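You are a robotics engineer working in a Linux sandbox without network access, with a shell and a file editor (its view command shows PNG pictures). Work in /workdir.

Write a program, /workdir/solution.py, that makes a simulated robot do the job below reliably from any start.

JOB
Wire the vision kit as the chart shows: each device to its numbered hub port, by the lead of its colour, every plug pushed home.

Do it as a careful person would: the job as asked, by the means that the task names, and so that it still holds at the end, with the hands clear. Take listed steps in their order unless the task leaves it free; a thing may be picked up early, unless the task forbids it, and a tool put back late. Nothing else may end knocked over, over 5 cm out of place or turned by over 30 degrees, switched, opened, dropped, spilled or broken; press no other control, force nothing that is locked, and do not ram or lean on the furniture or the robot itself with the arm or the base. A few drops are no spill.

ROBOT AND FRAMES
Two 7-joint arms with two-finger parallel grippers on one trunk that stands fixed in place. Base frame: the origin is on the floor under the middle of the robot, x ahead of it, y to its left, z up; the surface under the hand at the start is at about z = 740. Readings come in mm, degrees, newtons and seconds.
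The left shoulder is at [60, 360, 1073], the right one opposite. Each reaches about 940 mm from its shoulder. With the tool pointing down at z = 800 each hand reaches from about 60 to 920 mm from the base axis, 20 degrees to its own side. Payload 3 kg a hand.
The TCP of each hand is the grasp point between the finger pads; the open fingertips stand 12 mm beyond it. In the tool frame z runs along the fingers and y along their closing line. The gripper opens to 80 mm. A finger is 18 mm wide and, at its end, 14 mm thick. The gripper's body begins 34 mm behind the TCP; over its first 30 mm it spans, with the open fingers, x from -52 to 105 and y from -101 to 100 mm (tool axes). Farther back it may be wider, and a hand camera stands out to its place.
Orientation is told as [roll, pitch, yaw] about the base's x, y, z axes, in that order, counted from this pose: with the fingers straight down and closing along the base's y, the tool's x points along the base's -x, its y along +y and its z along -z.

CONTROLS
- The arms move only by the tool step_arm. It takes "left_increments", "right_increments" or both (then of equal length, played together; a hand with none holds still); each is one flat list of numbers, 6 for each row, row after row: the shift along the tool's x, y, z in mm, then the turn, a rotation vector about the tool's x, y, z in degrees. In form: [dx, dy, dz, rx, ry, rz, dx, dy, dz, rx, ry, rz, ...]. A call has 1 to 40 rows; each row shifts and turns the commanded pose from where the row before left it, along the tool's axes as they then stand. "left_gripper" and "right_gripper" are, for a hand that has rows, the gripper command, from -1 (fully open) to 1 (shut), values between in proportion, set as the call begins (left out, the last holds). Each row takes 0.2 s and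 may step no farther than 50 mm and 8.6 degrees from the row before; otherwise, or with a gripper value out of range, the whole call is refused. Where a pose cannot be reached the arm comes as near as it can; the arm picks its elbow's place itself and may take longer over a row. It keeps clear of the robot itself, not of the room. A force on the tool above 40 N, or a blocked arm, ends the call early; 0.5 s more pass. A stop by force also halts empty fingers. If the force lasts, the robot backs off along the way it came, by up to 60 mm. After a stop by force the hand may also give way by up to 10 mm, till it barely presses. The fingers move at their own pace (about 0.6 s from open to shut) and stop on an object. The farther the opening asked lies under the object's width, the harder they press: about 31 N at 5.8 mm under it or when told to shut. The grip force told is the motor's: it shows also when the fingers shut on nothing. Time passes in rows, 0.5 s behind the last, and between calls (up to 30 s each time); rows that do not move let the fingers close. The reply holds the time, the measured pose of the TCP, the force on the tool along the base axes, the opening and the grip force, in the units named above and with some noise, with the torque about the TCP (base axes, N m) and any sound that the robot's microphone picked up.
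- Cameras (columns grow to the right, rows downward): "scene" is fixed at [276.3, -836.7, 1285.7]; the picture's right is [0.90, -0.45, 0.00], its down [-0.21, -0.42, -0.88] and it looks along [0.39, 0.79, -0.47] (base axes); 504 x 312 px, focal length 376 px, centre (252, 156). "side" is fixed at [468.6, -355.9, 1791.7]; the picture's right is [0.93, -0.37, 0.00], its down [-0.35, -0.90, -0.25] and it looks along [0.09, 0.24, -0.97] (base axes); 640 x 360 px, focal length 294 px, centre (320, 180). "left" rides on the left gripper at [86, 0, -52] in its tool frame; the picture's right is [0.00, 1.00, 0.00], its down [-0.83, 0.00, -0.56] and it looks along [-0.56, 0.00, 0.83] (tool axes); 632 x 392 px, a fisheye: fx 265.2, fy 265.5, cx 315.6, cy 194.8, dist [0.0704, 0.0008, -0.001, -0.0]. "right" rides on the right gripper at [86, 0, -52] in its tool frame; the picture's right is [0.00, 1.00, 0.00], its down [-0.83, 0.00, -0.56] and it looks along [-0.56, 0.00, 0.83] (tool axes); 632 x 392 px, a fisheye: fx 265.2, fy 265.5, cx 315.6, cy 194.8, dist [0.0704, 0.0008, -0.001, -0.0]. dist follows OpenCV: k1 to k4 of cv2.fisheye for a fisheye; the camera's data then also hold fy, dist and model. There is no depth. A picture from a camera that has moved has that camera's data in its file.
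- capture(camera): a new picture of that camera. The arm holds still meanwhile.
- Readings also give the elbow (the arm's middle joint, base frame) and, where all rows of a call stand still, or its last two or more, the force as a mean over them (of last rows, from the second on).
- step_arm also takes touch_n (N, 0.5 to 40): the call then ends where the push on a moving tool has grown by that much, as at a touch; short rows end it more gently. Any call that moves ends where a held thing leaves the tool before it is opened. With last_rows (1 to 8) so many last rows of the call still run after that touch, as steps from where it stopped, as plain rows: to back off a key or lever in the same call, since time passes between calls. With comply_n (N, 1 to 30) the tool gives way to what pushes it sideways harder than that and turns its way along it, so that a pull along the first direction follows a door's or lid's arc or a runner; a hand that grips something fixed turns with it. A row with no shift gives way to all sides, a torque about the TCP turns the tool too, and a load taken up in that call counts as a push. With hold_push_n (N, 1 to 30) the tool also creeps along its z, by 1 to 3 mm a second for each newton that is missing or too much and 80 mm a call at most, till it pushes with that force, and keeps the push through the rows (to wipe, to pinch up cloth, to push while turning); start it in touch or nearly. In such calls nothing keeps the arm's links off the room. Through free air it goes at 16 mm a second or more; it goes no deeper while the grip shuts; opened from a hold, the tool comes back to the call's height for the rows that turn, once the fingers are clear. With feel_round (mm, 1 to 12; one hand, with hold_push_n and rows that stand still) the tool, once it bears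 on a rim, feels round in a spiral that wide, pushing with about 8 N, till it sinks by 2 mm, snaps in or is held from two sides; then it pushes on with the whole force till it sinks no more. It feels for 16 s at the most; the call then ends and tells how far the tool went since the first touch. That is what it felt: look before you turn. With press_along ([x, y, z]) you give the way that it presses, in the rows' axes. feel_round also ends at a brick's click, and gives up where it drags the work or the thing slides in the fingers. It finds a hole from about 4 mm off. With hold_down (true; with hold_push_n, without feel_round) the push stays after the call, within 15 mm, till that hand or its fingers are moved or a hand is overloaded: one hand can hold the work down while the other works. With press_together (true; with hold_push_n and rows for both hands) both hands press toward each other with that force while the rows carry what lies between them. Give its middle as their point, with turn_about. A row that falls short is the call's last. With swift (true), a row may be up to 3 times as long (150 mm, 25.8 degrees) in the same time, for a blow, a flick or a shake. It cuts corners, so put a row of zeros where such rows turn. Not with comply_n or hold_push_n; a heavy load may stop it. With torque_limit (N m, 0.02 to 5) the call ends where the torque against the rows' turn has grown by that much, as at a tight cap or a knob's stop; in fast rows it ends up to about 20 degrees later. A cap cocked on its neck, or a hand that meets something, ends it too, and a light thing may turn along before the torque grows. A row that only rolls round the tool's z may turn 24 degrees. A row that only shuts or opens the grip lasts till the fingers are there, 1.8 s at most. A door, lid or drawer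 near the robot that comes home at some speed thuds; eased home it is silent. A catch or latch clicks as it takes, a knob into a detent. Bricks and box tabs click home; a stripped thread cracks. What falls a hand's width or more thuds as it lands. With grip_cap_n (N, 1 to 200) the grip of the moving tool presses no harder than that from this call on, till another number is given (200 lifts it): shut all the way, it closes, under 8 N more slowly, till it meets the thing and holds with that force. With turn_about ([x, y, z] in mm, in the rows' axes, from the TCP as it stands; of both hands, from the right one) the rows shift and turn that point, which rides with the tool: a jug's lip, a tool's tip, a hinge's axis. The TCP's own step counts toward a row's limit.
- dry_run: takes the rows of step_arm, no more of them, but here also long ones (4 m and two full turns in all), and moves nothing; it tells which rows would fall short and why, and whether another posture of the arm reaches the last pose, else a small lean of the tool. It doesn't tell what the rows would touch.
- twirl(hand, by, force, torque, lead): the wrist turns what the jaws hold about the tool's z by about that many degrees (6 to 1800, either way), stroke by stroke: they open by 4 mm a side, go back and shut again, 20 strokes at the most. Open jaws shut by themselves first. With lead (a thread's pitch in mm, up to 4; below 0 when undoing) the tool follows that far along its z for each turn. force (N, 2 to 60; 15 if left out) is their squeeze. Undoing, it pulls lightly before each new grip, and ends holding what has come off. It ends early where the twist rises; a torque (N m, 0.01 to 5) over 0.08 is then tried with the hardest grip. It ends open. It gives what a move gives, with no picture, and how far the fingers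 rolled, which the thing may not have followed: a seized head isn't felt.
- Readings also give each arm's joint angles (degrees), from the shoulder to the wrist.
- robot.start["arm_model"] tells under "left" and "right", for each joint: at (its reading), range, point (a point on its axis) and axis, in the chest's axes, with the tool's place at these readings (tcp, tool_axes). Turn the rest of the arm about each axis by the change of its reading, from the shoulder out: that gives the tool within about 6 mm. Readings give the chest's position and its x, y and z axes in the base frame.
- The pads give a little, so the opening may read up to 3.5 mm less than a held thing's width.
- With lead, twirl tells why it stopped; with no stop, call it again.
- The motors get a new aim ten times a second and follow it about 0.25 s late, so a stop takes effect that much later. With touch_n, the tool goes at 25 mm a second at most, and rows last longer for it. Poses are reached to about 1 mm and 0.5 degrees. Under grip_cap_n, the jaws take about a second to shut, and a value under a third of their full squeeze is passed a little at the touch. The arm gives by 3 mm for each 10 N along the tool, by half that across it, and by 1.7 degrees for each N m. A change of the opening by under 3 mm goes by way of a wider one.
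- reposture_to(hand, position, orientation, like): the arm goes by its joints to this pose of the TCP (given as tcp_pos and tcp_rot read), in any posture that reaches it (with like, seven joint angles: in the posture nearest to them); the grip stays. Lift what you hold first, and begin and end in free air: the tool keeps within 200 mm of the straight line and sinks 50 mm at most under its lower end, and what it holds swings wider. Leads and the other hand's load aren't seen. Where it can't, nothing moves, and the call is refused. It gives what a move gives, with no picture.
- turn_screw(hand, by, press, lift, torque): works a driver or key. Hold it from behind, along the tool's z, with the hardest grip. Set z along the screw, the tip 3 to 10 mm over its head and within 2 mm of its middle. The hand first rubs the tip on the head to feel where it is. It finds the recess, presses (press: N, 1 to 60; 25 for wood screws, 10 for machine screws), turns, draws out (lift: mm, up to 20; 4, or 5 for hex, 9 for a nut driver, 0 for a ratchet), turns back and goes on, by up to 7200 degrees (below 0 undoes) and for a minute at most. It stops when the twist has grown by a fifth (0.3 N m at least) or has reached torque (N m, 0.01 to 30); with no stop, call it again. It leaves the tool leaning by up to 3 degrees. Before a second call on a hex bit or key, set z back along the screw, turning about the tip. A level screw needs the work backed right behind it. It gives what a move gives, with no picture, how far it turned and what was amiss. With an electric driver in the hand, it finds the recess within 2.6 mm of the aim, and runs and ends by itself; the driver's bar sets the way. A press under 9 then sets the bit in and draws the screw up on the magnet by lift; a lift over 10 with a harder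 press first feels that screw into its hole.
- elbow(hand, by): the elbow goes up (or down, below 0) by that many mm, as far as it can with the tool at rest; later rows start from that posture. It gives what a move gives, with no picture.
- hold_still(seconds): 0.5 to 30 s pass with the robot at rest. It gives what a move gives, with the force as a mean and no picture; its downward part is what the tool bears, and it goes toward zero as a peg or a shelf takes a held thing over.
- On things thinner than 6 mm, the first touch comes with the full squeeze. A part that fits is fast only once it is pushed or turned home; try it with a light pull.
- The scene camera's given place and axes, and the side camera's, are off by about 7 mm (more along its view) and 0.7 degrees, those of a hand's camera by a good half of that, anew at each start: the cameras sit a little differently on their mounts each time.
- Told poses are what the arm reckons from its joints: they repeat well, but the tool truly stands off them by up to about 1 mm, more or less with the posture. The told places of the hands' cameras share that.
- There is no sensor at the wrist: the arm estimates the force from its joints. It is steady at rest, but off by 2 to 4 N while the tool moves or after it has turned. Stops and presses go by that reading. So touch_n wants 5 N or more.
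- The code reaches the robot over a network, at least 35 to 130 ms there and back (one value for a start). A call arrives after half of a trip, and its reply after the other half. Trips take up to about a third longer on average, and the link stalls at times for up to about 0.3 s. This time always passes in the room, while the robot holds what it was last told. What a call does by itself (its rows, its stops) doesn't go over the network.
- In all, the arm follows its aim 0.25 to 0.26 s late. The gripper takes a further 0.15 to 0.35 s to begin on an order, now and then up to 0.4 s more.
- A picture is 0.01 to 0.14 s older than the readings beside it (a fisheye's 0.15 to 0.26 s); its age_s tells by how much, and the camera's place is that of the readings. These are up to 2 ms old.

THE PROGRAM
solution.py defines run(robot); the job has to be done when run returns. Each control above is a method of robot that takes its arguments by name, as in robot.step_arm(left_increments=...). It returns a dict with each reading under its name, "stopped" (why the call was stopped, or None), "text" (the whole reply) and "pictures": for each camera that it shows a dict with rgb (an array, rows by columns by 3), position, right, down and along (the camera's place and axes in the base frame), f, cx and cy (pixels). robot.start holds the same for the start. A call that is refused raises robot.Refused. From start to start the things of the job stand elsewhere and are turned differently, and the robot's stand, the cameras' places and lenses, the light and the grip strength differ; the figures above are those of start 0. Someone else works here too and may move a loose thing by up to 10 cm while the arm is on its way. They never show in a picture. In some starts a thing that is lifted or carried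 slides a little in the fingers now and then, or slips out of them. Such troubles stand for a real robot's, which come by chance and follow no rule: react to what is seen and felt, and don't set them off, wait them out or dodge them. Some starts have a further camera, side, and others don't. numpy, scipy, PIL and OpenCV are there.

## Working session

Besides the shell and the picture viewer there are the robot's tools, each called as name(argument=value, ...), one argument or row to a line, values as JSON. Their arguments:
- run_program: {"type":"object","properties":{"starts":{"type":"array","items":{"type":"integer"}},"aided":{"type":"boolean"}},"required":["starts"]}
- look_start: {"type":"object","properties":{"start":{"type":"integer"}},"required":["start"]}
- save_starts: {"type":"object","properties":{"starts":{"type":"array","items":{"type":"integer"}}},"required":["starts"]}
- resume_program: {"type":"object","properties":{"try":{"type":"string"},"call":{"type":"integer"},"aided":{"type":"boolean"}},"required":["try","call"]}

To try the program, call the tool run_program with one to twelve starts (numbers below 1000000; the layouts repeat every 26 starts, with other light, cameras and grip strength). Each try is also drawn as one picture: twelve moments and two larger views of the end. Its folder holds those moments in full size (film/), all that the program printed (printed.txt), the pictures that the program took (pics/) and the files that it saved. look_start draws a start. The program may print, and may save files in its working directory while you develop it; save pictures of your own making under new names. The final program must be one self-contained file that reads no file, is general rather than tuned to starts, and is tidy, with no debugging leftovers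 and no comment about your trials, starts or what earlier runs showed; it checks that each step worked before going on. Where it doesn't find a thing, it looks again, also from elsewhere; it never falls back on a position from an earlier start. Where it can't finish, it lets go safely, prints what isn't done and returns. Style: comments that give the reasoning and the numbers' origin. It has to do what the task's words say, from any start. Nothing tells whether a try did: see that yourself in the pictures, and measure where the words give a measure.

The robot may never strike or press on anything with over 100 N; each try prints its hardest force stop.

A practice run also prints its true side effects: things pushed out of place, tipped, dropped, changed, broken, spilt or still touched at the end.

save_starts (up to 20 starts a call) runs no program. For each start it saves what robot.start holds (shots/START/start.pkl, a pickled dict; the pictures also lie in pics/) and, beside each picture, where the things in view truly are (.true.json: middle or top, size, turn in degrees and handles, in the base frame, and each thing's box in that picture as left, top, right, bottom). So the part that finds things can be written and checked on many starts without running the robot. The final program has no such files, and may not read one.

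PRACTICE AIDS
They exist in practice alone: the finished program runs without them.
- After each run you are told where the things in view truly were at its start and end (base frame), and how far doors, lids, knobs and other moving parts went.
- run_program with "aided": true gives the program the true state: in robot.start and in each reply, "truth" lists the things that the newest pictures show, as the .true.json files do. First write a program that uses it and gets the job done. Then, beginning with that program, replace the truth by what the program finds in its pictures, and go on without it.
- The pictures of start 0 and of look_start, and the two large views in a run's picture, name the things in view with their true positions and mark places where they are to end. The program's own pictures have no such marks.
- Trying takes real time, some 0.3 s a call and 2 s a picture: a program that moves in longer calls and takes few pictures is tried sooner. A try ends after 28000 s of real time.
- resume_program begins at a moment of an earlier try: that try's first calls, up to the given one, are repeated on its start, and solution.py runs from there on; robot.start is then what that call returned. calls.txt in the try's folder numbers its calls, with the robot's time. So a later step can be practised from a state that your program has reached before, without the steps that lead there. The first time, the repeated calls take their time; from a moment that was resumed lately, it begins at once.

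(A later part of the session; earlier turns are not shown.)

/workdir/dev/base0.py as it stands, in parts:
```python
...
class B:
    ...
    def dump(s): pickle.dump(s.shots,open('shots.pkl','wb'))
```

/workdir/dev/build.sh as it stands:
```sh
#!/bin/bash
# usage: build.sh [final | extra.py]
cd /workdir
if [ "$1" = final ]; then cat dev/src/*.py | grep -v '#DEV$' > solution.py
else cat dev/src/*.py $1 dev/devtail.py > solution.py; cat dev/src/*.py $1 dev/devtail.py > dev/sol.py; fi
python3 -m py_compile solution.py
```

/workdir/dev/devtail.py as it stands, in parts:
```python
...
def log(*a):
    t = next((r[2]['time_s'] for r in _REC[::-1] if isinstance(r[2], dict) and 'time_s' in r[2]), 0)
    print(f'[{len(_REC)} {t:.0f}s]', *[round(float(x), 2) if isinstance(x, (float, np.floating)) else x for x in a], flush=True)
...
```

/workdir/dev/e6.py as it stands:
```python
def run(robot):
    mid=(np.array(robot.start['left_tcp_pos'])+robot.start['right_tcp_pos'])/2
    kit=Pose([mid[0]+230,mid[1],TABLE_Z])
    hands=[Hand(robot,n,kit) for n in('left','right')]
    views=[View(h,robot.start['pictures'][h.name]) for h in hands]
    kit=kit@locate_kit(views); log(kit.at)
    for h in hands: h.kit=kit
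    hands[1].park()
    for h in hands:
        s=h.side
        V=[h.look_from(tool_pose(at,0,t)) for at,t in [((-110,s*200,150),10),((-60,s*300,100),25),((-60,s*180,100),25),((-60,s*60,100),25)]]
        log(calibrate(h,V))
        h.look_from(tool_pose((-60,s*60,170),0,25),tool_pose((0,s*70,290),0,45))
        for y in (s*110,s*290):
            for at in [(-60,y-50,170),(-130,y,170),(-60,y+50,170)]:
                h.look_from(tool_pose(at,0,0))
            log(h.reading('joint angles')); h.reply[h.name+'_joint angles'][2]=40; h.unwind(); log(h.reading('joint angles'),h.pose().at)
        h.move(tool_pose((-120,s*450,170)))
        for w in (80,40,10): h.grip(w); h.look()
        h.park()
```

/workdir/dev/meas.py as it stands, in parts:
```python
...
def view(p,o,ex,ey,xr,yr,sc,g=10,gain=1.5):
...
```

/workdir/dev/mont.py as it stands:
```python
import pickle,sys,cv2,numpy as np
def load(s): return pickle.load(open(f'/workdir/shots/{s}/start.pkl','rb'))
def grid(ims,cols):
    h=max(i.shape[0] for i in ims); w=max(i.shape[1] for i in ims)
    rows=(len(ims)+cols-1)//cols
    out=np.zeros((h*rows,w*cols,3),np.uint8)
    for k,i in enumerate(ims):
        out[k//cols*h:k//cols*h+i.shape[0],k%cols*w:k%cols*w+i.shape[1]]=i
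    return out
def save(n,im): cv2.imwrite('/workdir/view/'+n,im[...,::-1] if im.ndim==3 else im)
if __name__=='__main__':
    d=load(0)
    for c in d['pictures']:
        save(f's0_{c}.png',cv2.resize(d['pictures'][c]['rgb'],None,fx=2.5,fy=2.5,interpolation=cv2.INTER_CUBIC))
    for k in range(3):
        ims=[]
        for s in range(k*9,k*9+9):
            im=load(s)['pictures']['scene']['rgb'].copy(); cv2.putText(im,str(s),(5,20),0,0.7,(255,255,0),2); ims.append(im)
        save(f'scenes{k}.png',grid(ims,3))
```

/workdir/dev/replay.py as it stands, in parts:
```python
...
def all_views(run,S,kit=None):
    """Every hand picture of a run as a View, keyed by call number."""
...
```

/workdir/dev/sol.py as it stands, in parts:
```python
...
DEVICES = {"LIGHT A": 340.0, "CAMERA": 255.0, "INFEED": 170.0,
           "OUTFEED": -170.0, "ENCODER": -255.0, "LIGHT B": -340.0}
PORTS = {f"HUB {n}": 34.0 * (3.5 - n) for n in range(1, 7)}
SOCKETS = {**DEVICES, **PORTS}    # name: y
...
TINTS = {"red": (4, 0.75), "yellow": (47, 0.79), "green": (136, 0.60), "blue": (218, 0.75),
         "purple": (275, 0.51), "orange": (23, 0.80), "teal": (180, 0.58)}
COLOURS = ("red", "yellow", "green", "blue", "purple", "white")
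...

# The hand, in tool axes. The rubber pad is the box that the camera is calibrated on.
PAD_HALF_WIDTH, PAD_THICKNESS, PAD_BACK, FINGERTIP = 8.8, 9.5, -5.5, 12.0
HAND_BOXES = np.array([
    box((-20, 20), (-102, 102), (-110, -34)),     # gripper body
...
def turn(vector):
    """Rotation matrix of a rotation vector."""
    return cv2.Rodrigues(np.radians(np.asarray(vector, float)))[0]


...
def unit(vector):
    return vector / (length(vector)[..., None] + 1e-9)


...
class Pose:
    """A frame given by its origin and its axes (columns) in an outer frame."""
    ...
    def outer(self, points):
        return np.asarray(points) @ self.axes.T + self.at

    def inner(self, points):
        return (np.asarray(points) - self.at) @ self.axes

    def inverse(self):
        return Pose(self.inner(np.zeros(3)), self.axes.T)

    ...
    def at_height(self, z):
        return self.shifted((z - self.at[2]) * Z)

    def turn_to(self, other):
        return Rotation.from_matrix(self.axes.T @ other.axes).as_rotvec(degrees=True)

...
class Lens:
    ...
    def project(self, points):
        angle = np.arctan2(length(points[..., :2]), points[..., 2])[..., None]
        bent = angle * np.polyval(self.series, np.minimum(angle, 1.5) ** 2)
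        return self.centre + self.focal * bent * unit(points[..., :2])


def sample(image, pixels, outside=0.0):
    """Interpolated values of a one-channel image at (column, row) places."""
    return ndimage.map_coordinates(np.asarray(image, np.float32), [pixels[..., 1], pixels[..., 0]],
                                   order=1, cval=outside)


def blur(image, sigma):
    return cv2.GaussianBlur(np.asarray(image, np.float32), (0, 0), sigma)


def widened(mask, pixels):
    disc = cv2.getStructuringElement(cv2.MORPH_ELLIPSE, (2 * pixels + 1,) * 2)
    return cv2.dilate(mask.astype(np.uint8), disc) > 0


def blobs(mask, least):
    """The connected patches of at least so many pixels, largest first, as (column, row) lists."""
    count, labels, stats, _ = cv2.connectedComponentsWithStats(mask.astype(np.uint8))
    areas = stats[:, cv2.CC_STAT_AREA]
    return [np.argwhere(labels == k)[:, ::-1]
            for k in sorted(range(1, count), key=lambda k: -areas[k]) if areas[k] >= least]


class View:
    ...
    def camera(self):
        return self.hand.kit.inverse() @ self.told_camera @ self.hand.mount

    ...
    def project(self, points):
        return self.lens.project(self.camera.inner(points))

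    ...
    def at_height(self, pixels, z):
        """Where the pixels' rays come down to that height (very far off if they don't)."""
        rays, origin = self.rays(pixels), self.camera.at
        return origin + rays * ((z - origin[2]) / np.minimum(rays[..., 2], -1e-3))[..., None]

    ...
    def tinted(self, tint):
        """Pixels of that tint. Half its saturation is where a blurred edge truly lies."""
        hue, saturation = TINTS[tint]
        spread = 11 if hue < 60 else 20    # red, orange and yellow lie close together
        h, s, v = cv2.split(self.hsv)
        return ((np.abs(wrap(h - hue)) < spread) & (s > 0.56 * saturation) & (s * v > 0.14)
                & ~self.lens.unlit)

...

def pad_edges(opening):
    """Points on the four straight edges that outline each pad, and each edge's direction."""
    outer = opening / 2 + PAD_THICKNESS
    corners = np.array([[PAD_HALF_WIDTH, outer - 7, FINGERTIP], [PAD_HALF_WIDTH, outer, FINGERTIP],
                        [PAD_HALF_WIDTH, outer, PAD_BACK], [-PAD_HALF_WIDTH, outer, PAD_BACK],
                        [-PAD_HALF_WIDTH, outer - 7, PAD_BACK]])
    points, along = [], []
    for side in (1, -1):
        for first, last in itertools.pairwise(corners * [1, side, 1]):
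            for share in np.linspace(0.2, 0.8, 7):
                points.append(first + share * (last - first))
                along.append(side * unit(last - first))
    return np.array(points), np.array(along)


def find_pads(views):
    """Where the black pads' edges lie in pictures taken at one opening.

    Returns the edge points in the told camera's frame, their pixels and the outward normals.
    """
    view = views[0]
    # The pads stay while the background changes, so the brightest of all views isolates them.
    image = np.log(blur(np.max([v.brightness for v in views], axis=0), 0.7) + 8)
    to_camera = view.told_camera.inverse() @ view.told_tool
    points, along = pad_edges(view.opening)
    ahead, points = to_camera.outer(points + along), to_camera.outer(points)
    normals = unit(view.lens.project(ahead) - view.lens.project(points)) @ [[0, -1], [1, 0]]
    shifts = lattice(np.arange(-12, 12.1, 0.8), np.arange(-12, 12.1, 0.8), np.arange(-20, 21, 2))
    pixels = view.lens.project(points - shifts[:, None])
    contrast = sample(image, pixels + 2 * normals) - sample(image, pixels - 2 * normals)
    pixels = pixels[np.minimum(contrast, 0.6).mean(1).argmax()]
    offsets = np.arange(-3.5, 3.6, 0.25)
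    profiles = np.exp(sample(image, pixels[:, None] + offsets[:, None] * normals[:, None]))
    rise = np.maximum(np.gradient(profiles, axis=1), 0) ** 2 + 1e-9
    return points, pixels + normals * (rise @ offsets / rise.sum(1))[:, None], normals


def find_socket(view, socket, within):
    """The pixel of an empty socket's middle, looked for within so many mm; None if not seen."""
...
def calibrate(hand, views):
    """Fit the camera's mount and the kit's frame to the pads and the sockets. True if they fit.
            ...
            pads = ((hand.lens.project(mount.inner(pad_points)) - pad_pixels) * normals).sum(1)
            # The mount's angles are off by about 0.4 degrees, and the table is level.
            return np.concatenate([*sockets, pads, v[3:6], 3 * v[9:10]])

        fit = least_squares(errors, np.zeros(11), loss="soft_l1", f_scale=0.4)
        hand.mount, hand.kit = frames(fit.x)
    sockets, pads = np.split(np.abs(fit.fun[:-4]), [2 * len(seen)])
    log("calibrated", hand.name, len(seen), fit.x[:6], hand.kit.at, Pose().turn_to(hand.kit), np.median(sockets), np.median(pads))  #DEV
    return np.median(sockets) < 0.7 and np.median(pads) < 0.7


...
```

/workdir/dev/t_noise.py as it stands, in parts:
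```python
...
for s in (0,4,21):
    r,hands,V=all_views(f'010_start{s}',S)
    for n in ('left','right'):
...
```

```bash
cd /workdir/dev && cat > t_pad2.py <<'E'
import sol as S
from sol import *
from replay import *
import scipy.sparse as sp
np.set_printoptions(precision=2)
def edges(p,opening=80):
    # tip z, outer y at tip, outer y at back (near), outer y near (top edge), outer y far, back z
    zt,y1,y2,y3,y4,zb=p; h=opening/2; W=8.8
    segs=[([W,h+2.5,zt],[W,h+9.5,zt]),([W,h+y1,zt],[W,h+y2,zb]),([W,h+y3,zb],[-W,h+y4,zb]),([-W,h+8.5,zb],[-W,h+2.0,zb])]
    P=[];A=[]
    for side in (1,-1):
        for a,b in segs:
            a=np.array(a)*[1,side,1]; b=np.array(b)*[1,side,1]
            for sh in np.linspace(.2,.8,7): P.append(a+sh*(b-a)); A.append(side*unit(b-a))
    return np.array(P),np.array(A)
p=np.array([12,9.5,9.5,8.7,8.7,-5.5])
cams=[]
for s in (0,3,4,6,10,11,12,16,17,20,21,22):
    r,hands,V=all_views(f'010_start{s}',S)
    y={0:-100,3:50,11:-100,12:-150,16:50,22:50}.get(s,-50)
    for n,h in hands.items():
        h.kit=Pose([789.5,y,740]); vs=[v for v in V.values() if v.hand.name==n]
        cams.append((s,h,y,vs[:4]+[vs[6],vs[9]]))
S.log=lambda *a:0
for it in range(2):
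    S.pad_edges=lambda o:edges(p)
    D=[]
    for s,h,y,vs in cams:
        calibrate(h,vs[:4])
        _,px,nm=find_pads(vs[:4])
        seen=[(v.told_camera,[0,SOCKETS[k],45],q) for v in vs for k in SOCKETS if (q:=find_socket(v,k,4)) is not None]
        M=[v.told_tool.inverse()@v.told_camera for v in vs]
        M=Pose(np.mean([m.at for m in M],0),M[0].axes@turn(np.mean([M[0].turn_to(m) for m in M],0)))
        D.append((h,y,px,nm,M,np.array([c.at for c,_,_ in seen]),np.array([c.axes for c,_,_ in seen]),np.array([a for _,a,_ in seen]),np.array([q for _,_,q in seen])))
    def one(d,g,v):
        h,y,px,nm,M,ca,cx,at,q=d
        m=Pose(v[:3],turn(v[3:6])); k=Pose([g[6]+v[6],y+v[7],740+g[7]+v[8]],turn([v[9],0,v[10]]))
        e1=h.lens.project(m.inner(np.einsum('ni,nij->nj',k.outer(at)-ca,cx)))-q
        e2=((h.lens.project((M@m).inner(edges(g[:6])[0]))-px)*nm).sum(1)
        return e1.ravel(),e2,np.r_[v[6:9]*0.4,v[9:]*3]
    def err(x): return np.concatenate([np.concatenate(one(d,x[:8],x[8+11*i:19+11*i])) for i,d in enumerate(D)])
    x=np.r_[p,789.5,0,np.concatenate([[*d[0].mount.at,*np.zeros(8)] for d in D])]
    sizes=[len(np.concatenate(one(d,x[:8],np.zeros(11)))) for d in D]
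    J=sp.hstack([np.ones((sum(sizes),8)),sp.block_diag([np.ones((n,11)) for n in sizes])])
    f=least_squares(err,x,jac_sparsity=J,loss='soft_l1',f_scale=.3,x_scale='jac',max_nfev=60)
    p=f.x[:6]; print(f.x[:8])
for i,d in enumerate(D):
    v=f.x[8+11*i:19+11*i]; a,b,_=one(d,f.x[:8],v); print(cams[i][0],d[0].name,v,np.median(abs(a)).round(2),np.median(abs(b)).round(2),abs(b).max().round(1))
E
time python3 t_pad2.py
```

```text
[  9.43   9.69   9.81   8.81   8.78  -5.95 788.86   0.4 ]
[  9.46   9.71   9.84   8.81   8.79  -5.79 789.03   0.32]
0 left [ 0.79  2.86 -4.19 -0.45  0.14 -0.08  0.35  0.6   0.77 -0.03  0.08] 0.14 0.1 0.3
0 right [-0.74  1.62 -9.17 -0.1   0.29  0.   -0.12  0.03  0.42  0.1   0.06] 0.09 0.08 0.4
3 left [-0.68 -2.49 -6.54 -0.16 -0.32 -0.22 -0.19  0.27 -0.39 -0.06  0.09] 0.17 0.09 0.3
3 right [ -6.45   3.54 -12.42   0.26   0.24   0.37  -0.07   0.51   0.52   0.08   0.08] 0.18 0.16 0.5
4 left [ 5.14  2.47  0.19  0.23  0.15 -0.13 -0.09 -0.52 -0.4  -0.   -0.02] 0.15 0.06 0.2
4 right [-0.56  2.5  -1.95 -0.04 -0.2  -0.3  -0.29  0.07 -0.05  0.09 -0.02] 0.12 0.1 0.4
6 left [ 1.04  3.44  6.19  0.08 -0.05 -0.15 -0.01 -1.61  0.29  0.01 -0.06] 0.17 0.06 0.4
6 right [ 3.24  4.72  1.21 -0.08 -0.08 -0.27 -0.17  0.52  0.47  0.04  0.11] 0.15 0.1 0.4
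10 left [ 1.21  0.08  2.36  0.32  0.08  0.02  0.04 -0.32 -0.12 -0.    0.08] 0.16 0.1 0.4
10 right [-0.73  1.5   0.36  0.49 -0.06 -0.02 -0.43  0.3  -0.32  0.02  0.01] 0.14 0.1 0.4
11 left [ 3.22 -1.86 -5.68  0.3   0.04 -0.26  0.14  0.26 -0.29 -0.05  0.18] 0.12 0.07 0.2
11 right [-1.96  1.06 -0.99  0.47  0.37  0.26 -0.13 -0.27 -0.28 -0.02  0.01] 0.14 0.06 0.3
12 left [-1.75 -0.87  5.77  0.25  0.21  0.12 -0.04 -0.22 -0.38 -0.04  0.1 ] 0.13 0.14 0.3
12 right [-2.97 -3.16  1.37 -0.52  0.09 -0.08 -0.29 -0.25 -0.93  0.   -0.06] 0.15 0.14 0.4
16 left [-0.08 -0.9  -1.44  0.46 -0.12 -0.19  0.22 -0.2  -0.14 -0.03  0.1 ] 0.1 0.08 0.2
16 right [-2.16  0.01 -0.29  0.25  0.26 -0.33 -0.36 -0.33 -0.48 -0.03 -0.  ] 0.15 0.09 0.5
17 left [-0.3   0.96 -3.26 -0.33  0.39 -0.08  0.29  0.78 -0.43 -0.02  0.16] 0.12 0.08 0.3
17 right [-0.75  3.08 -1.05 -0.24  0.38  0.07  0.02 -0.28  0.26  0.13  0.02] 0.16 0.12 0.4
20 left [ 0.37 -0.71  2.74 -0.14  0.    0.39  0.75 -0.1   0.5  -0.02  0.08] 0.12 0.1 0.3
20 right [-0.17 -3.15  5.23 -0.02 -0.29 -0.28  0.02 -0.23  0.07  0.06  0.  ] 0.13 0.16 0.4
21 left [ 0.23  1.83  7.6  -0.    0.24 -0.25  0.58  0.2  -0.24 -0.01  0.14] 0.12 0.06 0.4
21 right [ -4.09  -1.85 -10.01   0.03   0.09   0.27  -0.38  -0.39   0.03   0.02   0.03] 0.16 0.06 0.4
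22 left [  0.06  -1.3  -10.27  -0.35   0.06  -0.14   0.1   -0.37   0.39  -0.     0.03] 0.08 0.09 0.3
22 right [-5.09 -0.67  3.03 -0.16  0.47 -0.25  0.31  0.38  1.47  0.19  0.08] 0.22 0.09 0.3
real	2m16.893s
user	2m8.909s
sys	0m2.876s
```

```bash
cd /workdir/dev && python3 - <<'E'
import re
s=open('src/40_kit.py').read()
a=s.index('def pad_edges'); b=s.index('def find_pads')
s=s[:a]+'''def pad_edges(opening):
    """Points on the four straight edges that outline each pad, and each edge's direction."""
    points, along = [], []
    for side, edge in itertools.product((1, -1), PAD_EDGES):
        first, last = (edge + opening / 2 * Y) * [1, side, 1]
        for share in np.linspace(0.2, 0.8, 7):
            points.append(first + share * (last - first))
            along.append(side * unit(last - first))
    return np.array(points), np.array(along)


'''+s[b:]
s=s.replace("return np.median(sockets) < 0.7 and np.median(pads) < 0.7","return np.median(sockets) < 0.5 and np.median(pads) < 0.5")
open('src/40_kit.py','w').write(s)
s=open('src/10_head.py').read()
s=s.replace('''# The hand, in tool axes. The rubber pad is the box that the camera is calibrated on.
PAD_HALF_WIDTH, PAD_THICKNESS, PAD_BACK, FINGERTIP = 8.8, 9.5, -5.5, 12.0
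''','''# The hand, in tool axes. First the outline that the camera sees of a shut finger's rubber pad.
PAD_EDGES = np.array([[(8.8, 2.5, 9.5), (8.8, 9.5, 9.5)], [(8.8, 9.7, 9.5), (8.8, 9.8, -5.8)],
                      [(8.8, 8.8, -5.8), (-8.8, 8.8, -5.8)], [(-8.8, 8.5, -5.8), (-8.8, 2, -5.8)]])
PAD_BACK, FINGERTIP = -5.8, 12.0
''')
open('src/10_head.py','w').write(s)
E
./build.sh dev/e6.py
cat > data.py <<'E'
import sol as S, pickle, os
from replay import *
STARTS=(0,3,4,6,10,11,12,16,17,20,21,22)
def get(s):
    r,hands,V=all_views(f'010_start{s}',S)
    y={0:-100,3:50,11:-100,12:-150,16:50,22:50}.get(s,-50); out={}
    for n,h in hands.items():
        vs=[v for v in V.values() if v.hand.name==n]; out[n]=vs
        f=f'/tmp/cal{s}{n}.pkl'
        if not os.path.exists(f):
            h.kit=S.Pose([787,y+3,740]); assert S.calibrate(h,vs[:4]); pickle.dump((h.kit.at,h.kit.axes,h.mount.at,h.mount.axes),open(f,'wb'))
        a=pickle.load(open(f,'rb')); h.kit=S.Pose(*a[:2]); h.mount=S.Pose(*a[2:]); vs[0].hsv
    return r,hands,out
E
python3 - <<'E'
from data import *
from mont import *
ims=[]
for s in STARTS:
    r,h,V=get(s); ims.append(V['left'][4].rgb[::-1,::-1])
save('a.png',grid(ims,3))
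E
```

```text
[0 0s] calibrated left 21 [ 0.8  2.9 -4.6 -0.3  0.1 -0.1] [789.  -99.4 741.1] [-0.  -0.   0.1] 0.11 0.13
[0 0s] calibrated right 26 [-0.7  1.8 -9.3 -0.1  0.3 -0. ] [788.8 -99.8 741.1] [ 0.1 -0.   0.1] 0.1 0.08
[0 0s] calibrated left 21 [-0.8 -2.4 -6.7 -0.1 -0.3 -0.2] [788.8  50.4 739.7] [-0.1 -0.   0.2] 0.22 0.1
[0 0s] calibrated right 25 [ -6.5   4.  -12.8   0.5   0.4   0.3] [788.2  50.9 740.9] [0.1 0.  0.2] 0.26 0.25
[0 0s] calibrated left 19 [ 5.1  2.5  0.2  0.2  0.2 -0.1] [788.9 -50.4 739.9] [ 0. -0. -0.] 0.16 0.06
[0 0s] calibrated right 25 [-0.6  2.5 -2.  -0.2 -0.2 -0.3] [788.7 -49.8 740.7] [ 0.1 -0.   0. ] 0.09 0.15
[0 0s] calibrated left 20 [ 1.3  3.5  6.   0.1 -0.2 -0.1] [788.5 -51.8 740.8] [-0.   0.  -0.2] 0.13 0.06
[0 0s] calibrated right 25 [ 3.2  4.7  1.3 -0.2 -0.1 -0.2] [789.  -49.5 741.1] [ 0.1 -0.   0.1] 0.15 0.14
[0 0s] calibrated left 20 [ 1.5 -0.1  2.7  0.2  0.   0.1] [789.4 -50.2 740.2] [-0. -0.  0.] 0.23 0.09
[0 0s] calibrated right 24 [-0.5  1.2  0.5  0.4 -0.  -0. ] [788.6 -49.4 739.9] [ 0.  -0.   0.1] 0.11 0.12
[0 0s] calibrated left 21 [ 3.1 -2.2 -5.5  0.2  0.1 -0.3] [789.4 -99.8 739.9] [-0.  -0.   0.2] 0.12 0.08
[0 0s] calibrated right 24 [-1.7  1.7 -1.   0.9  0.3  0.3] [ 788.9 -100.4  739.3] [-0.   0.  -0.1] 0.09 0.09
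[0 0s] calibrated left 20 [-1.5 -1.3  5.9  0.   0.1  0.1] [ 789.  -150.3  740.1] [-0.1  0.   0.1] 0.12 0.11
[0 0s] calibrated right 25 [-2.9 -3.8  1.7 -0.8 -0.  -0.1] [ 789.2 -150.4  739.4] [-0.   0.  -0.1] 0.15 0.12
[0 0s] calibrated left 19 [ 0.  -1.  -1.   0.4 -0.1 -0.2] [789.7  49.8 740.1] [-0.  -0.   0.1] 0.09 0.06
[0 0s] calibrated right 24 [-2.1 -0.2 -0.   0.1  0.4 -0.4] [788.7  50.  740. ] [-0.  -0.   0.1] 0.16 0.11
[0 0s] calibrated left 21 [-0.3  1.  -3.5 -0.3  0.4 -0.1] [789.3 -49.1 739.8] [0.  0.  0.2] 0.18 0.11
[0 0s] calibrated right 25 [-0.5  2.8 -0.9 -0.4  0.3  0.1] [789.4 -50.2 740.6] [ 0.1 -0.  -0. ] 0.19 0.13
[0 0s] calibrated left 19 [ 0.1 -0.6  2.4  0.1  0.   0.4] [789.4 -50.2 740.6] [-0.  -0.   0.1] 0.08 0.1
[0 0s] calibrated right 23 [-0.4 -3.3  5.3 -0.2 -0.2 -0.3] [789.  -50.1 740.8] [ 0.1 -0.   0.1] 0.09 0.14
[0 0s] calibrated left 20 [ 0.3  1.9  7.7 -0.   0.2 -0.2] [789.7 -49.9 740.1] [-0.   0.   0.1] 0.07 0.04
[0 0s] calibrated right 26 [-4.2 -2.3 -9.7 -0.3  0.1  0.3] [788.9 -50.6 740.7] [0.  0.  0.1] 0.14 0.09
[0 0s] calibrated left 21 [  0.1  -1.2 -10.5  -0.3   0.1  -0.1] [788.9  49.7 740.8] [-0. -0.  0.] 0.07 0.12
[0 0s] calibrated right 25 [-4.9 -0.6  2.8  0.1  0.4 -0.2] [789.   50.2 741.3] [ 0.2 -0.   0. ] 0.26 0.1
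```

View /workdir/view/a.png

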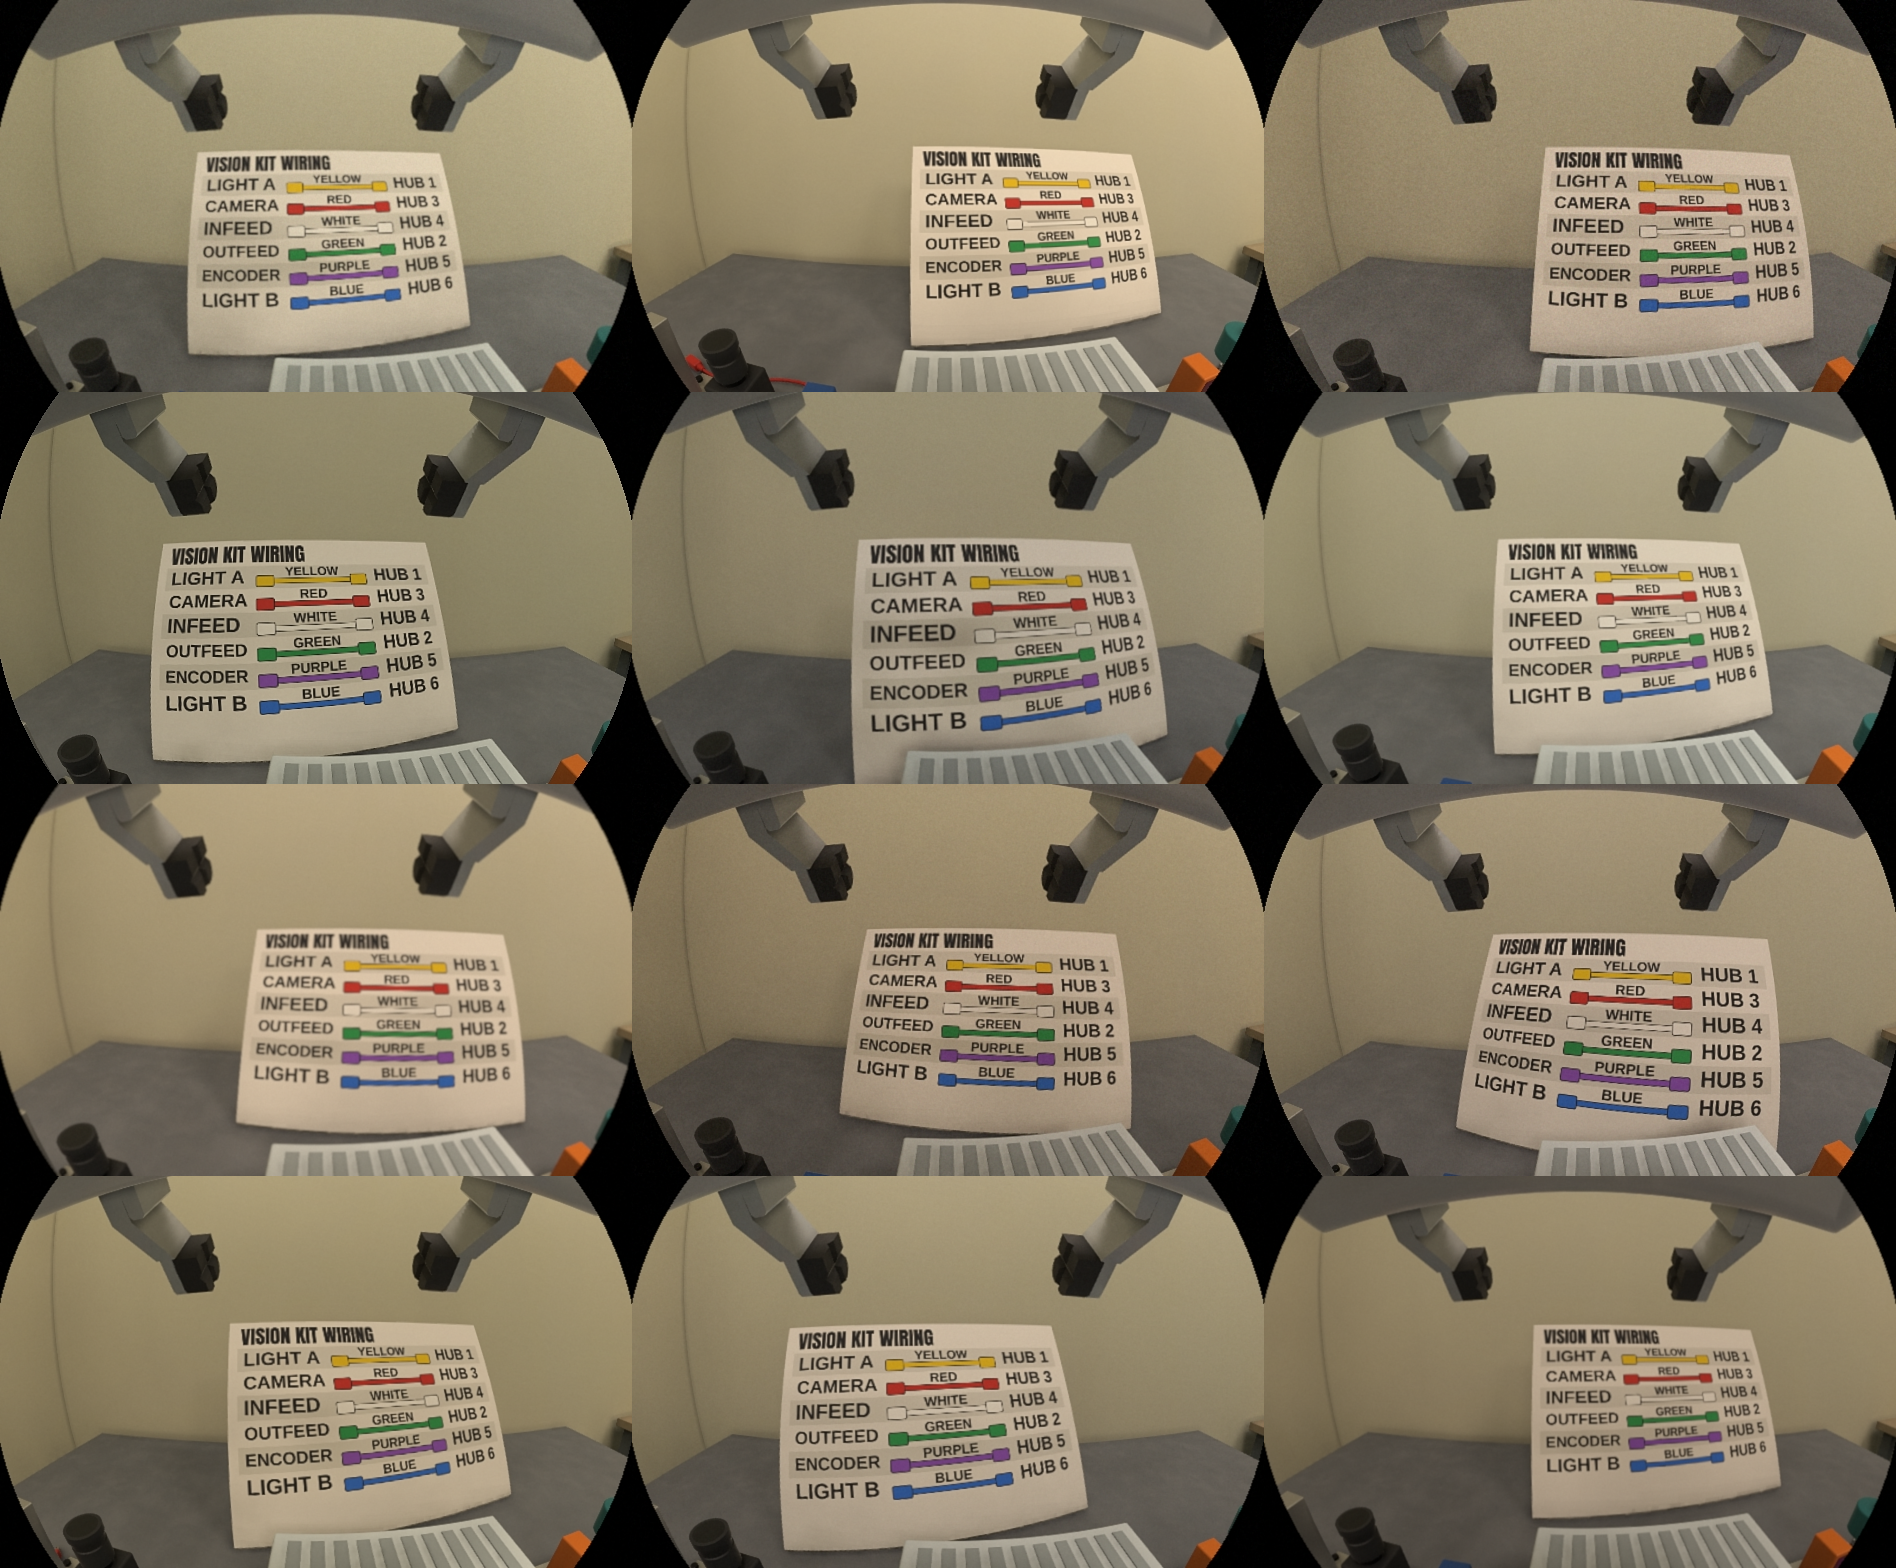

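```bash
cd /workdir/dev && cat > src/50_chart.py <<'E'
# --------------------------------------------------------------------------------------------
# Reading the chart
# --------------------------------------------------------------------------------------------

def lettering(ink):
    """A line of print, cut to its ink, as a vector that can be compared by a dot product.

    The last character counts as much as the whole, since only it tells HUB 3 from HUB 5.
    """
    def extent(profile, share):
        inked = np.flatnonzero(profile > share * profile.max())
        return slice(inked[0], inked[-1] + 1)

    ink = ink + 1e-6
    ink = ink[extent(ink.mean(1), 0.4)]
    ink = ink[:, extent(ink.max(0), 0.55)]
    parts = [cv2.resize(part, size, interpolation=cv2.INTER_AREA)
             for part, size in ((ink, (72, 14)), (ink[:, -(ink.shape[1] // 5 + 1):], (14, 14)))]
    return np.concatenate([unit(blur(part - part.mean(), 1).ravel()) for part in parts]) / 2 ** 0.5


def printed(text):
    """The text in bold strokes, each letter as wide as in the chart's Helvetica-like type."""
    widths = {"I": 20, " ": 26, "L": 68, "T": 78, "F": 70, "E": 76, "M": 96, "A": 92, "O": 95}
    line = []
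    for character in text:
        glyph = np.zeros((160, 160), np.uint8)
        cv2.putText(glyph, character, (20, 120), cv2.FONT_HERSHEY_SIMPLEX, 4, 1, 17)
        left, top, width, height = cv2.boundingRect(glyph)
        glyph = glyph[top:top + height + 1, left:left + width + 1].astype(np.float32)
        size = (widths.get(character, 67 if character.isdigit() else 83), 100)
        line += [cv2.resize(glyph, size), np.zeros((100, 13), np.float32)]
    return np.hstack(line)


def read_words(fields, words):
    """Which of the words each field of dark print shows, and how well they match (up to 1).

    The match is 0 if two fields could about as well be read the other way round.
    """
    inks = [np.clip(1 - field / (np.percentile(field, 85) + 1) - 0.12, 0, 1) for field in fields]
    match = (np.array([lettering(ink) for ink in inks])
             @ np.array([lettering(printed(word)) for word in words]).T)
    order = linear_sum_assignment(-match)[1]
    loss = np.diag(match[:, order])[:, None] - match[:, order]
    margin = (loss + loss.T + np.eye(len(words))).min()
    if np.diag(match[:, order]).min() > 0.3: log("read", order, np.diag(match[:, order]).min(), margin)  #DEV
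    return [words[k] for k in order], np.diag(match[:, order]).min() * (margin > 0.04)


def chart_bars(view):
    """Both ends of each coloured lead drawn on the chart, top one first.

    They are given on an upright plane 1 mm before the camera, where straight lines are straight.
    """
    bars = {}
    for colour in COLOURS:
        if colour not in TINTS:
            continue
        for patch in blobs(widened(view.tinted(colour), 2), 150):
            rays = view.rays(patch[view.tinted(colour)[patch[:, 1], patch[:, 0]]])
            flat = rays[:, 1:] / np.maximum(rays[:, :1], 0.1)
            _, (long, wide), (along, _) = np.linalg.svd(flat - flat.mean(0), full_matrices=False)
            behind_kit = view.at_height(patch, 0.0)[:, 0].min() > 120
            if behind_kit and long > 6 * wide and abs(along[0]) > 0.8:
                along = along * np.sign(-along[0])
                ends = np.percentile((flat - flat.mean(0)) @ along, [1, 99])
                bars[colour] = flat.mean(0) + ends[:, None] * along
                break
    return dict(sorted(bars.items(), key=lambda bar: -bar[1][:, 1].mean()))


def read_chart(view):
    """{colour: (device, port)} as the chart shows it, or None if it can't be read here.

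    Each row holds a device's name, a drawn lead and a port. The five coloured leads give the
    chart's perspective; the white one has no tint, so its row is tried in every place.
    """
    bars = chart_bars(view)
    if len(bars) < len(COLOURS) - 1:
        return None
    best, best_match = None, 0.45
    for white_row in range(len(COLOURS)):
        colours = list(bars)
        colours.insert(white_row, "white")
        ends = [(end, colours.index(colour)) for colour in bars for end in (0.0, 1.0)]
        warp, _ = cv2.findHomography(np.array(ends), np.concatenate(list(bars.values())))
        if warp is None:
            continue

        def column(left, right, warp=warp):
            """Every row's field between these places, counted in lengths of the drawn lead."""
            for row in range(len(COLOURS)):
                grid = np.meshgrid(np.arange(left, right, 0.004), row + np.arange(-0.55, 0.4, 0.02))
                flat = cv2.perspectiveTransform(np.dstack(grid), warp)
                yield sample(view.brightness, view.project(view.camera.at + np.insert(flat, 0, 1, 2)))

        if white_row == 2: view.fields = list(column(-1.15, -0.04)) + list(column(1.04, 1.78))  #DEV
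        devices, device_match = read_words(column(-1.15, -0.04), list(DEVICES))
        ports, port_match = read_words(column(1.04, 1.78), list(PORTS))
        if min(device_match, port_match) > best_match:
            best = dict(zip(colours, zip(devices, ports)))
            best_match = min(device_match, port_match)
    return best


E
./build.sh; cat > t_chart.py <<'E'
from data import *
from mont import *
ims=[]
T={'yellow':('LIGHT A','HUB 1'),'red':('CAMERA','HUB 3'),'white':('INFEED','HUB 4'),'green':('OUTFEED','HUB 2'),'purple':('ENCODER','HUB 5'),'blue':('LIGHT B','HUB 6')}
for s in STARTS:
    r,h,V=get(s)
    for n in V:
        L=[]; S.log=lambda *a:L.append('%.2f/%.2f'%a[2:])
        v=V[n][4]; c=S.read_chart(v); print(s,n,c==T or c,*L)
        if hasattr(v,'fields') and n=='left': ims.append(np.hstack([np.vstack(v.fields[:6]),np.vstack(v.fields[6:])])[...,None].repeat(3,2))
save('a.png',grid(ims,4))
E
python3 t_chart.py
```

```text
Traceback (most recent call last):
  File "/workdir/dev/t_chart.py", line 1, in <module>
    from data import *
  File "/workdir/dev/data.py", line 1, in <module>
    import sol as S, pickle, os
  File "/workdir/dev/sol.py", line 729, in <module>
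    _run = run
           ^^^
NameError: name 'run' is not defined
```

View /workdir/view/a.png

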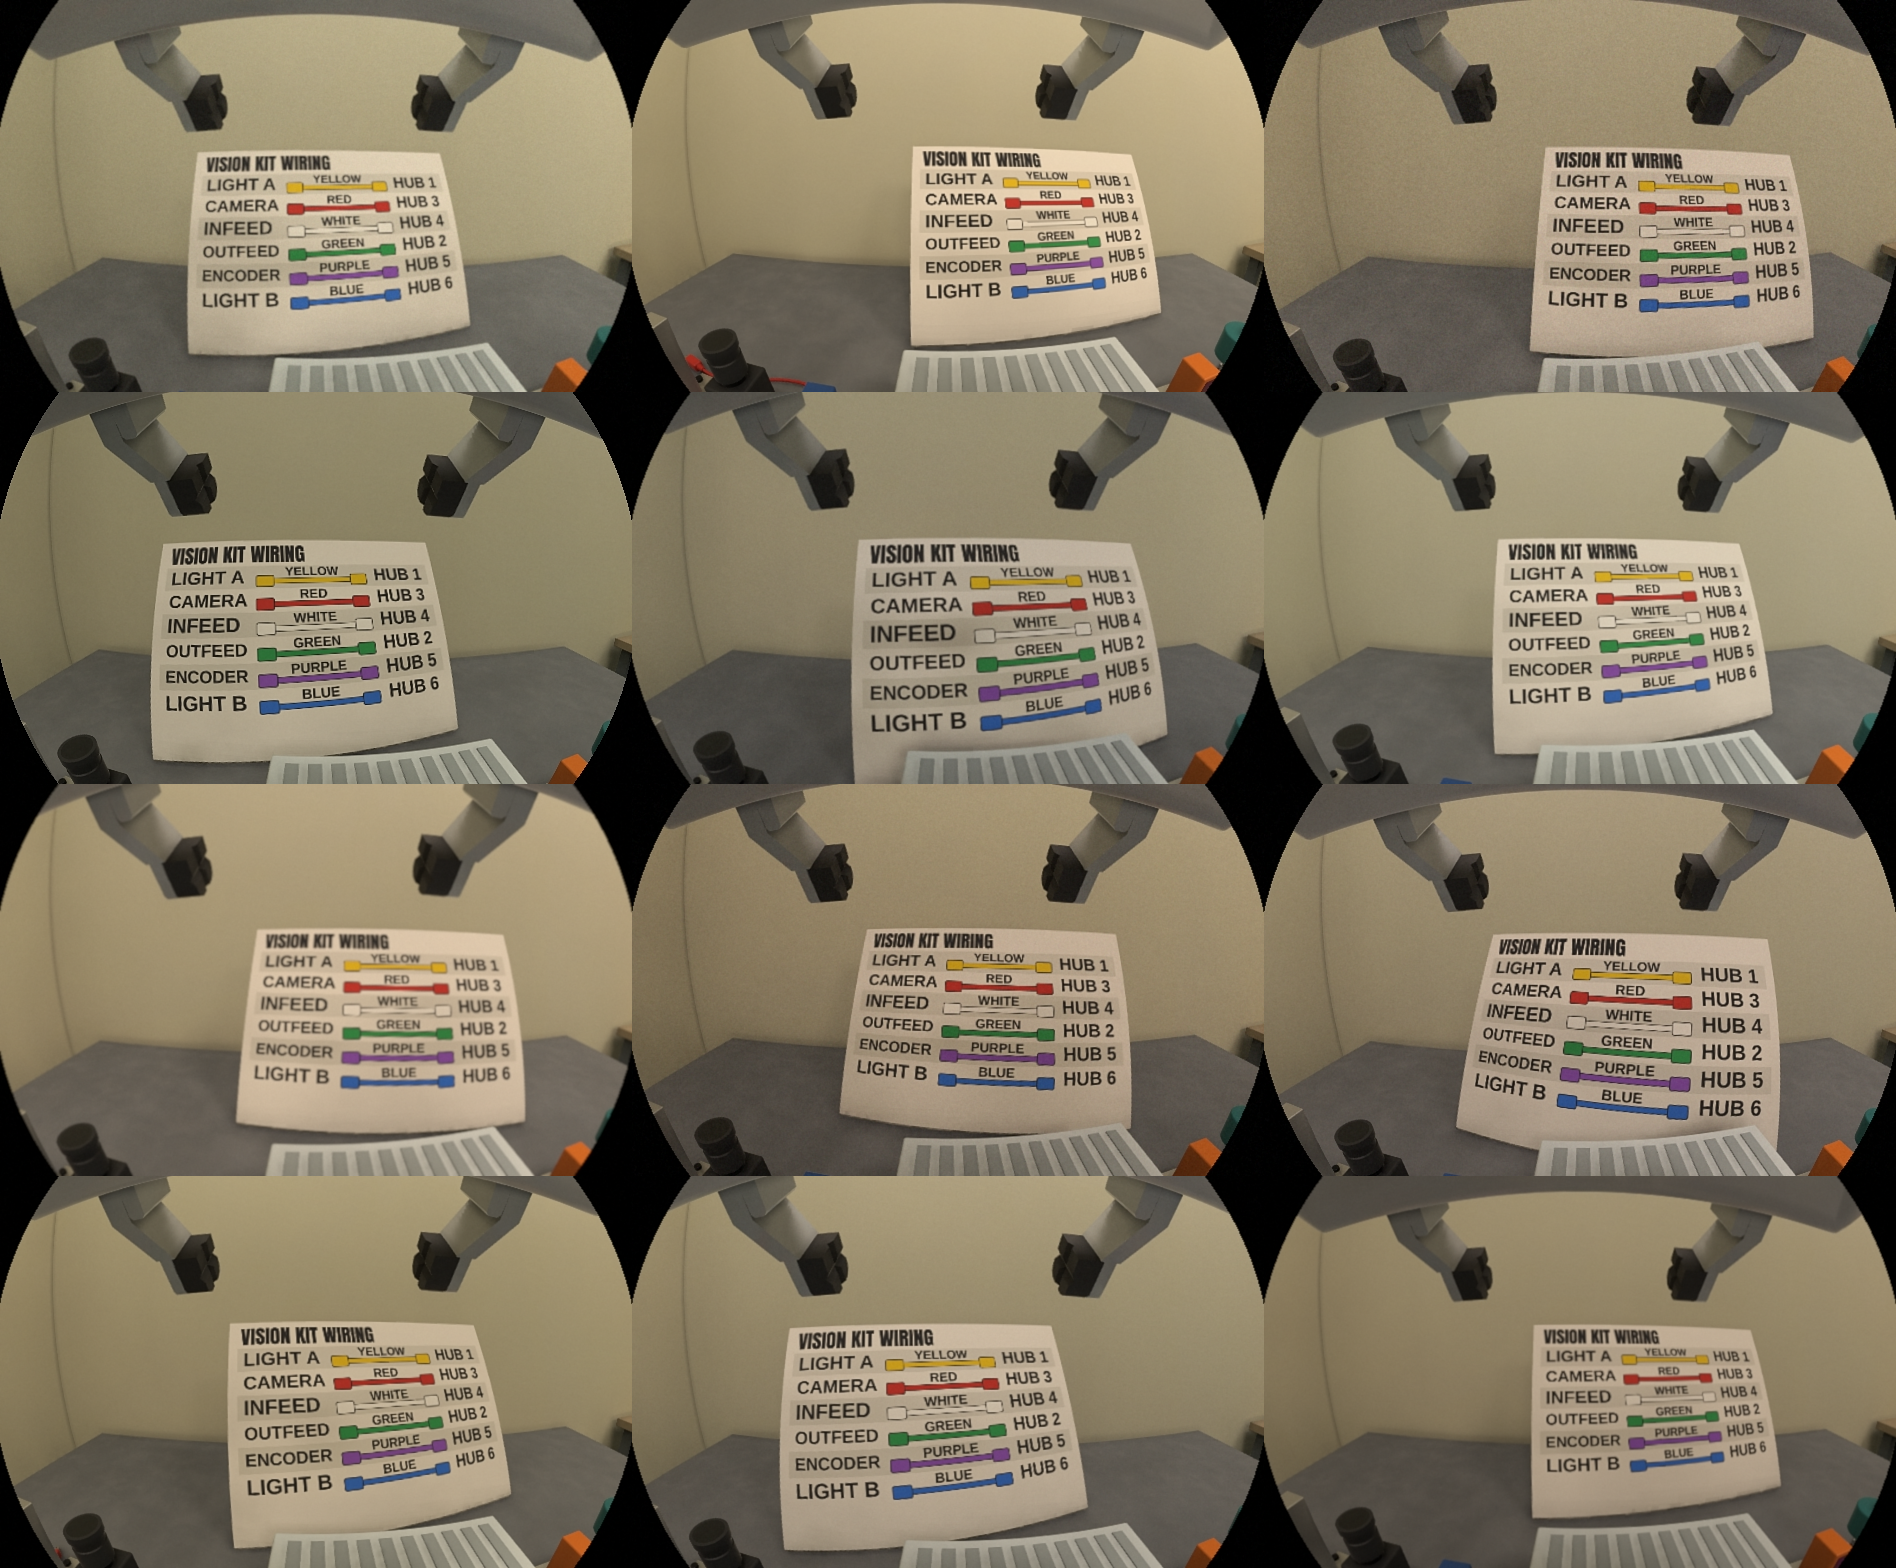

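```bash
cd /workdir/dev && sed -i "s/^_run = run/_run = globals().get('run')/" devtail.py && ./build.sh && python3 t_chart.py
```

```text
0 left None 0.56/0.00 0.80/0.12 0.34/0.00
0 right None 0.35/0.06 0.36/0.00
3 left None 0.44/0.01 0.85/0.11 0.33/0.04
3 right None 0.63/0.00 0.80/0.10 0.34/0.06
4 left None 0.48/0.01 0.67/0.01 0.35/0.03
4 right None 0.81/0.09 0.32/0.07
6 left None 0.34/0.02 0.67/0.02 0.34/0.00
6 right None 0.42/0.00 0.30/0.07
10 left None 0.50/0.02 0.82/0.14 0.38/0.07
10 right None 0.81/0.07 0.31/0.06
11 left None 0.50/0.00 0.81/0.10 0.34/0.05
11 right None 0.77/0.09 0.35/0.00
12 left None 0.81/0.06 0.36/0.03
12 right None 0.36/0.03 0.30/0.03
16 left None 0.70/0.03 0.35/0.00
16 right None 0.37/0.01 0.65/0.10 0.31/0.02
17 left None 0.66/0.02 0.62/0.01
17 right None 0.35/0.13
20 left None 0.51/0.01 0.78/0.03 0.33/0.02
20 right None 0.49/0.00 0.32/0.04 0.36/0.02
21 left None 0.62/0.01 0.68/0.03 0.36/0.01
21 right None 0.36/0.05 0.76/0.10
22 left None 0.43/0.01 0.78/0.00 0.32/0.01
22 right None 0.60/0.00 0.78/0.06 0.35/0.07
```

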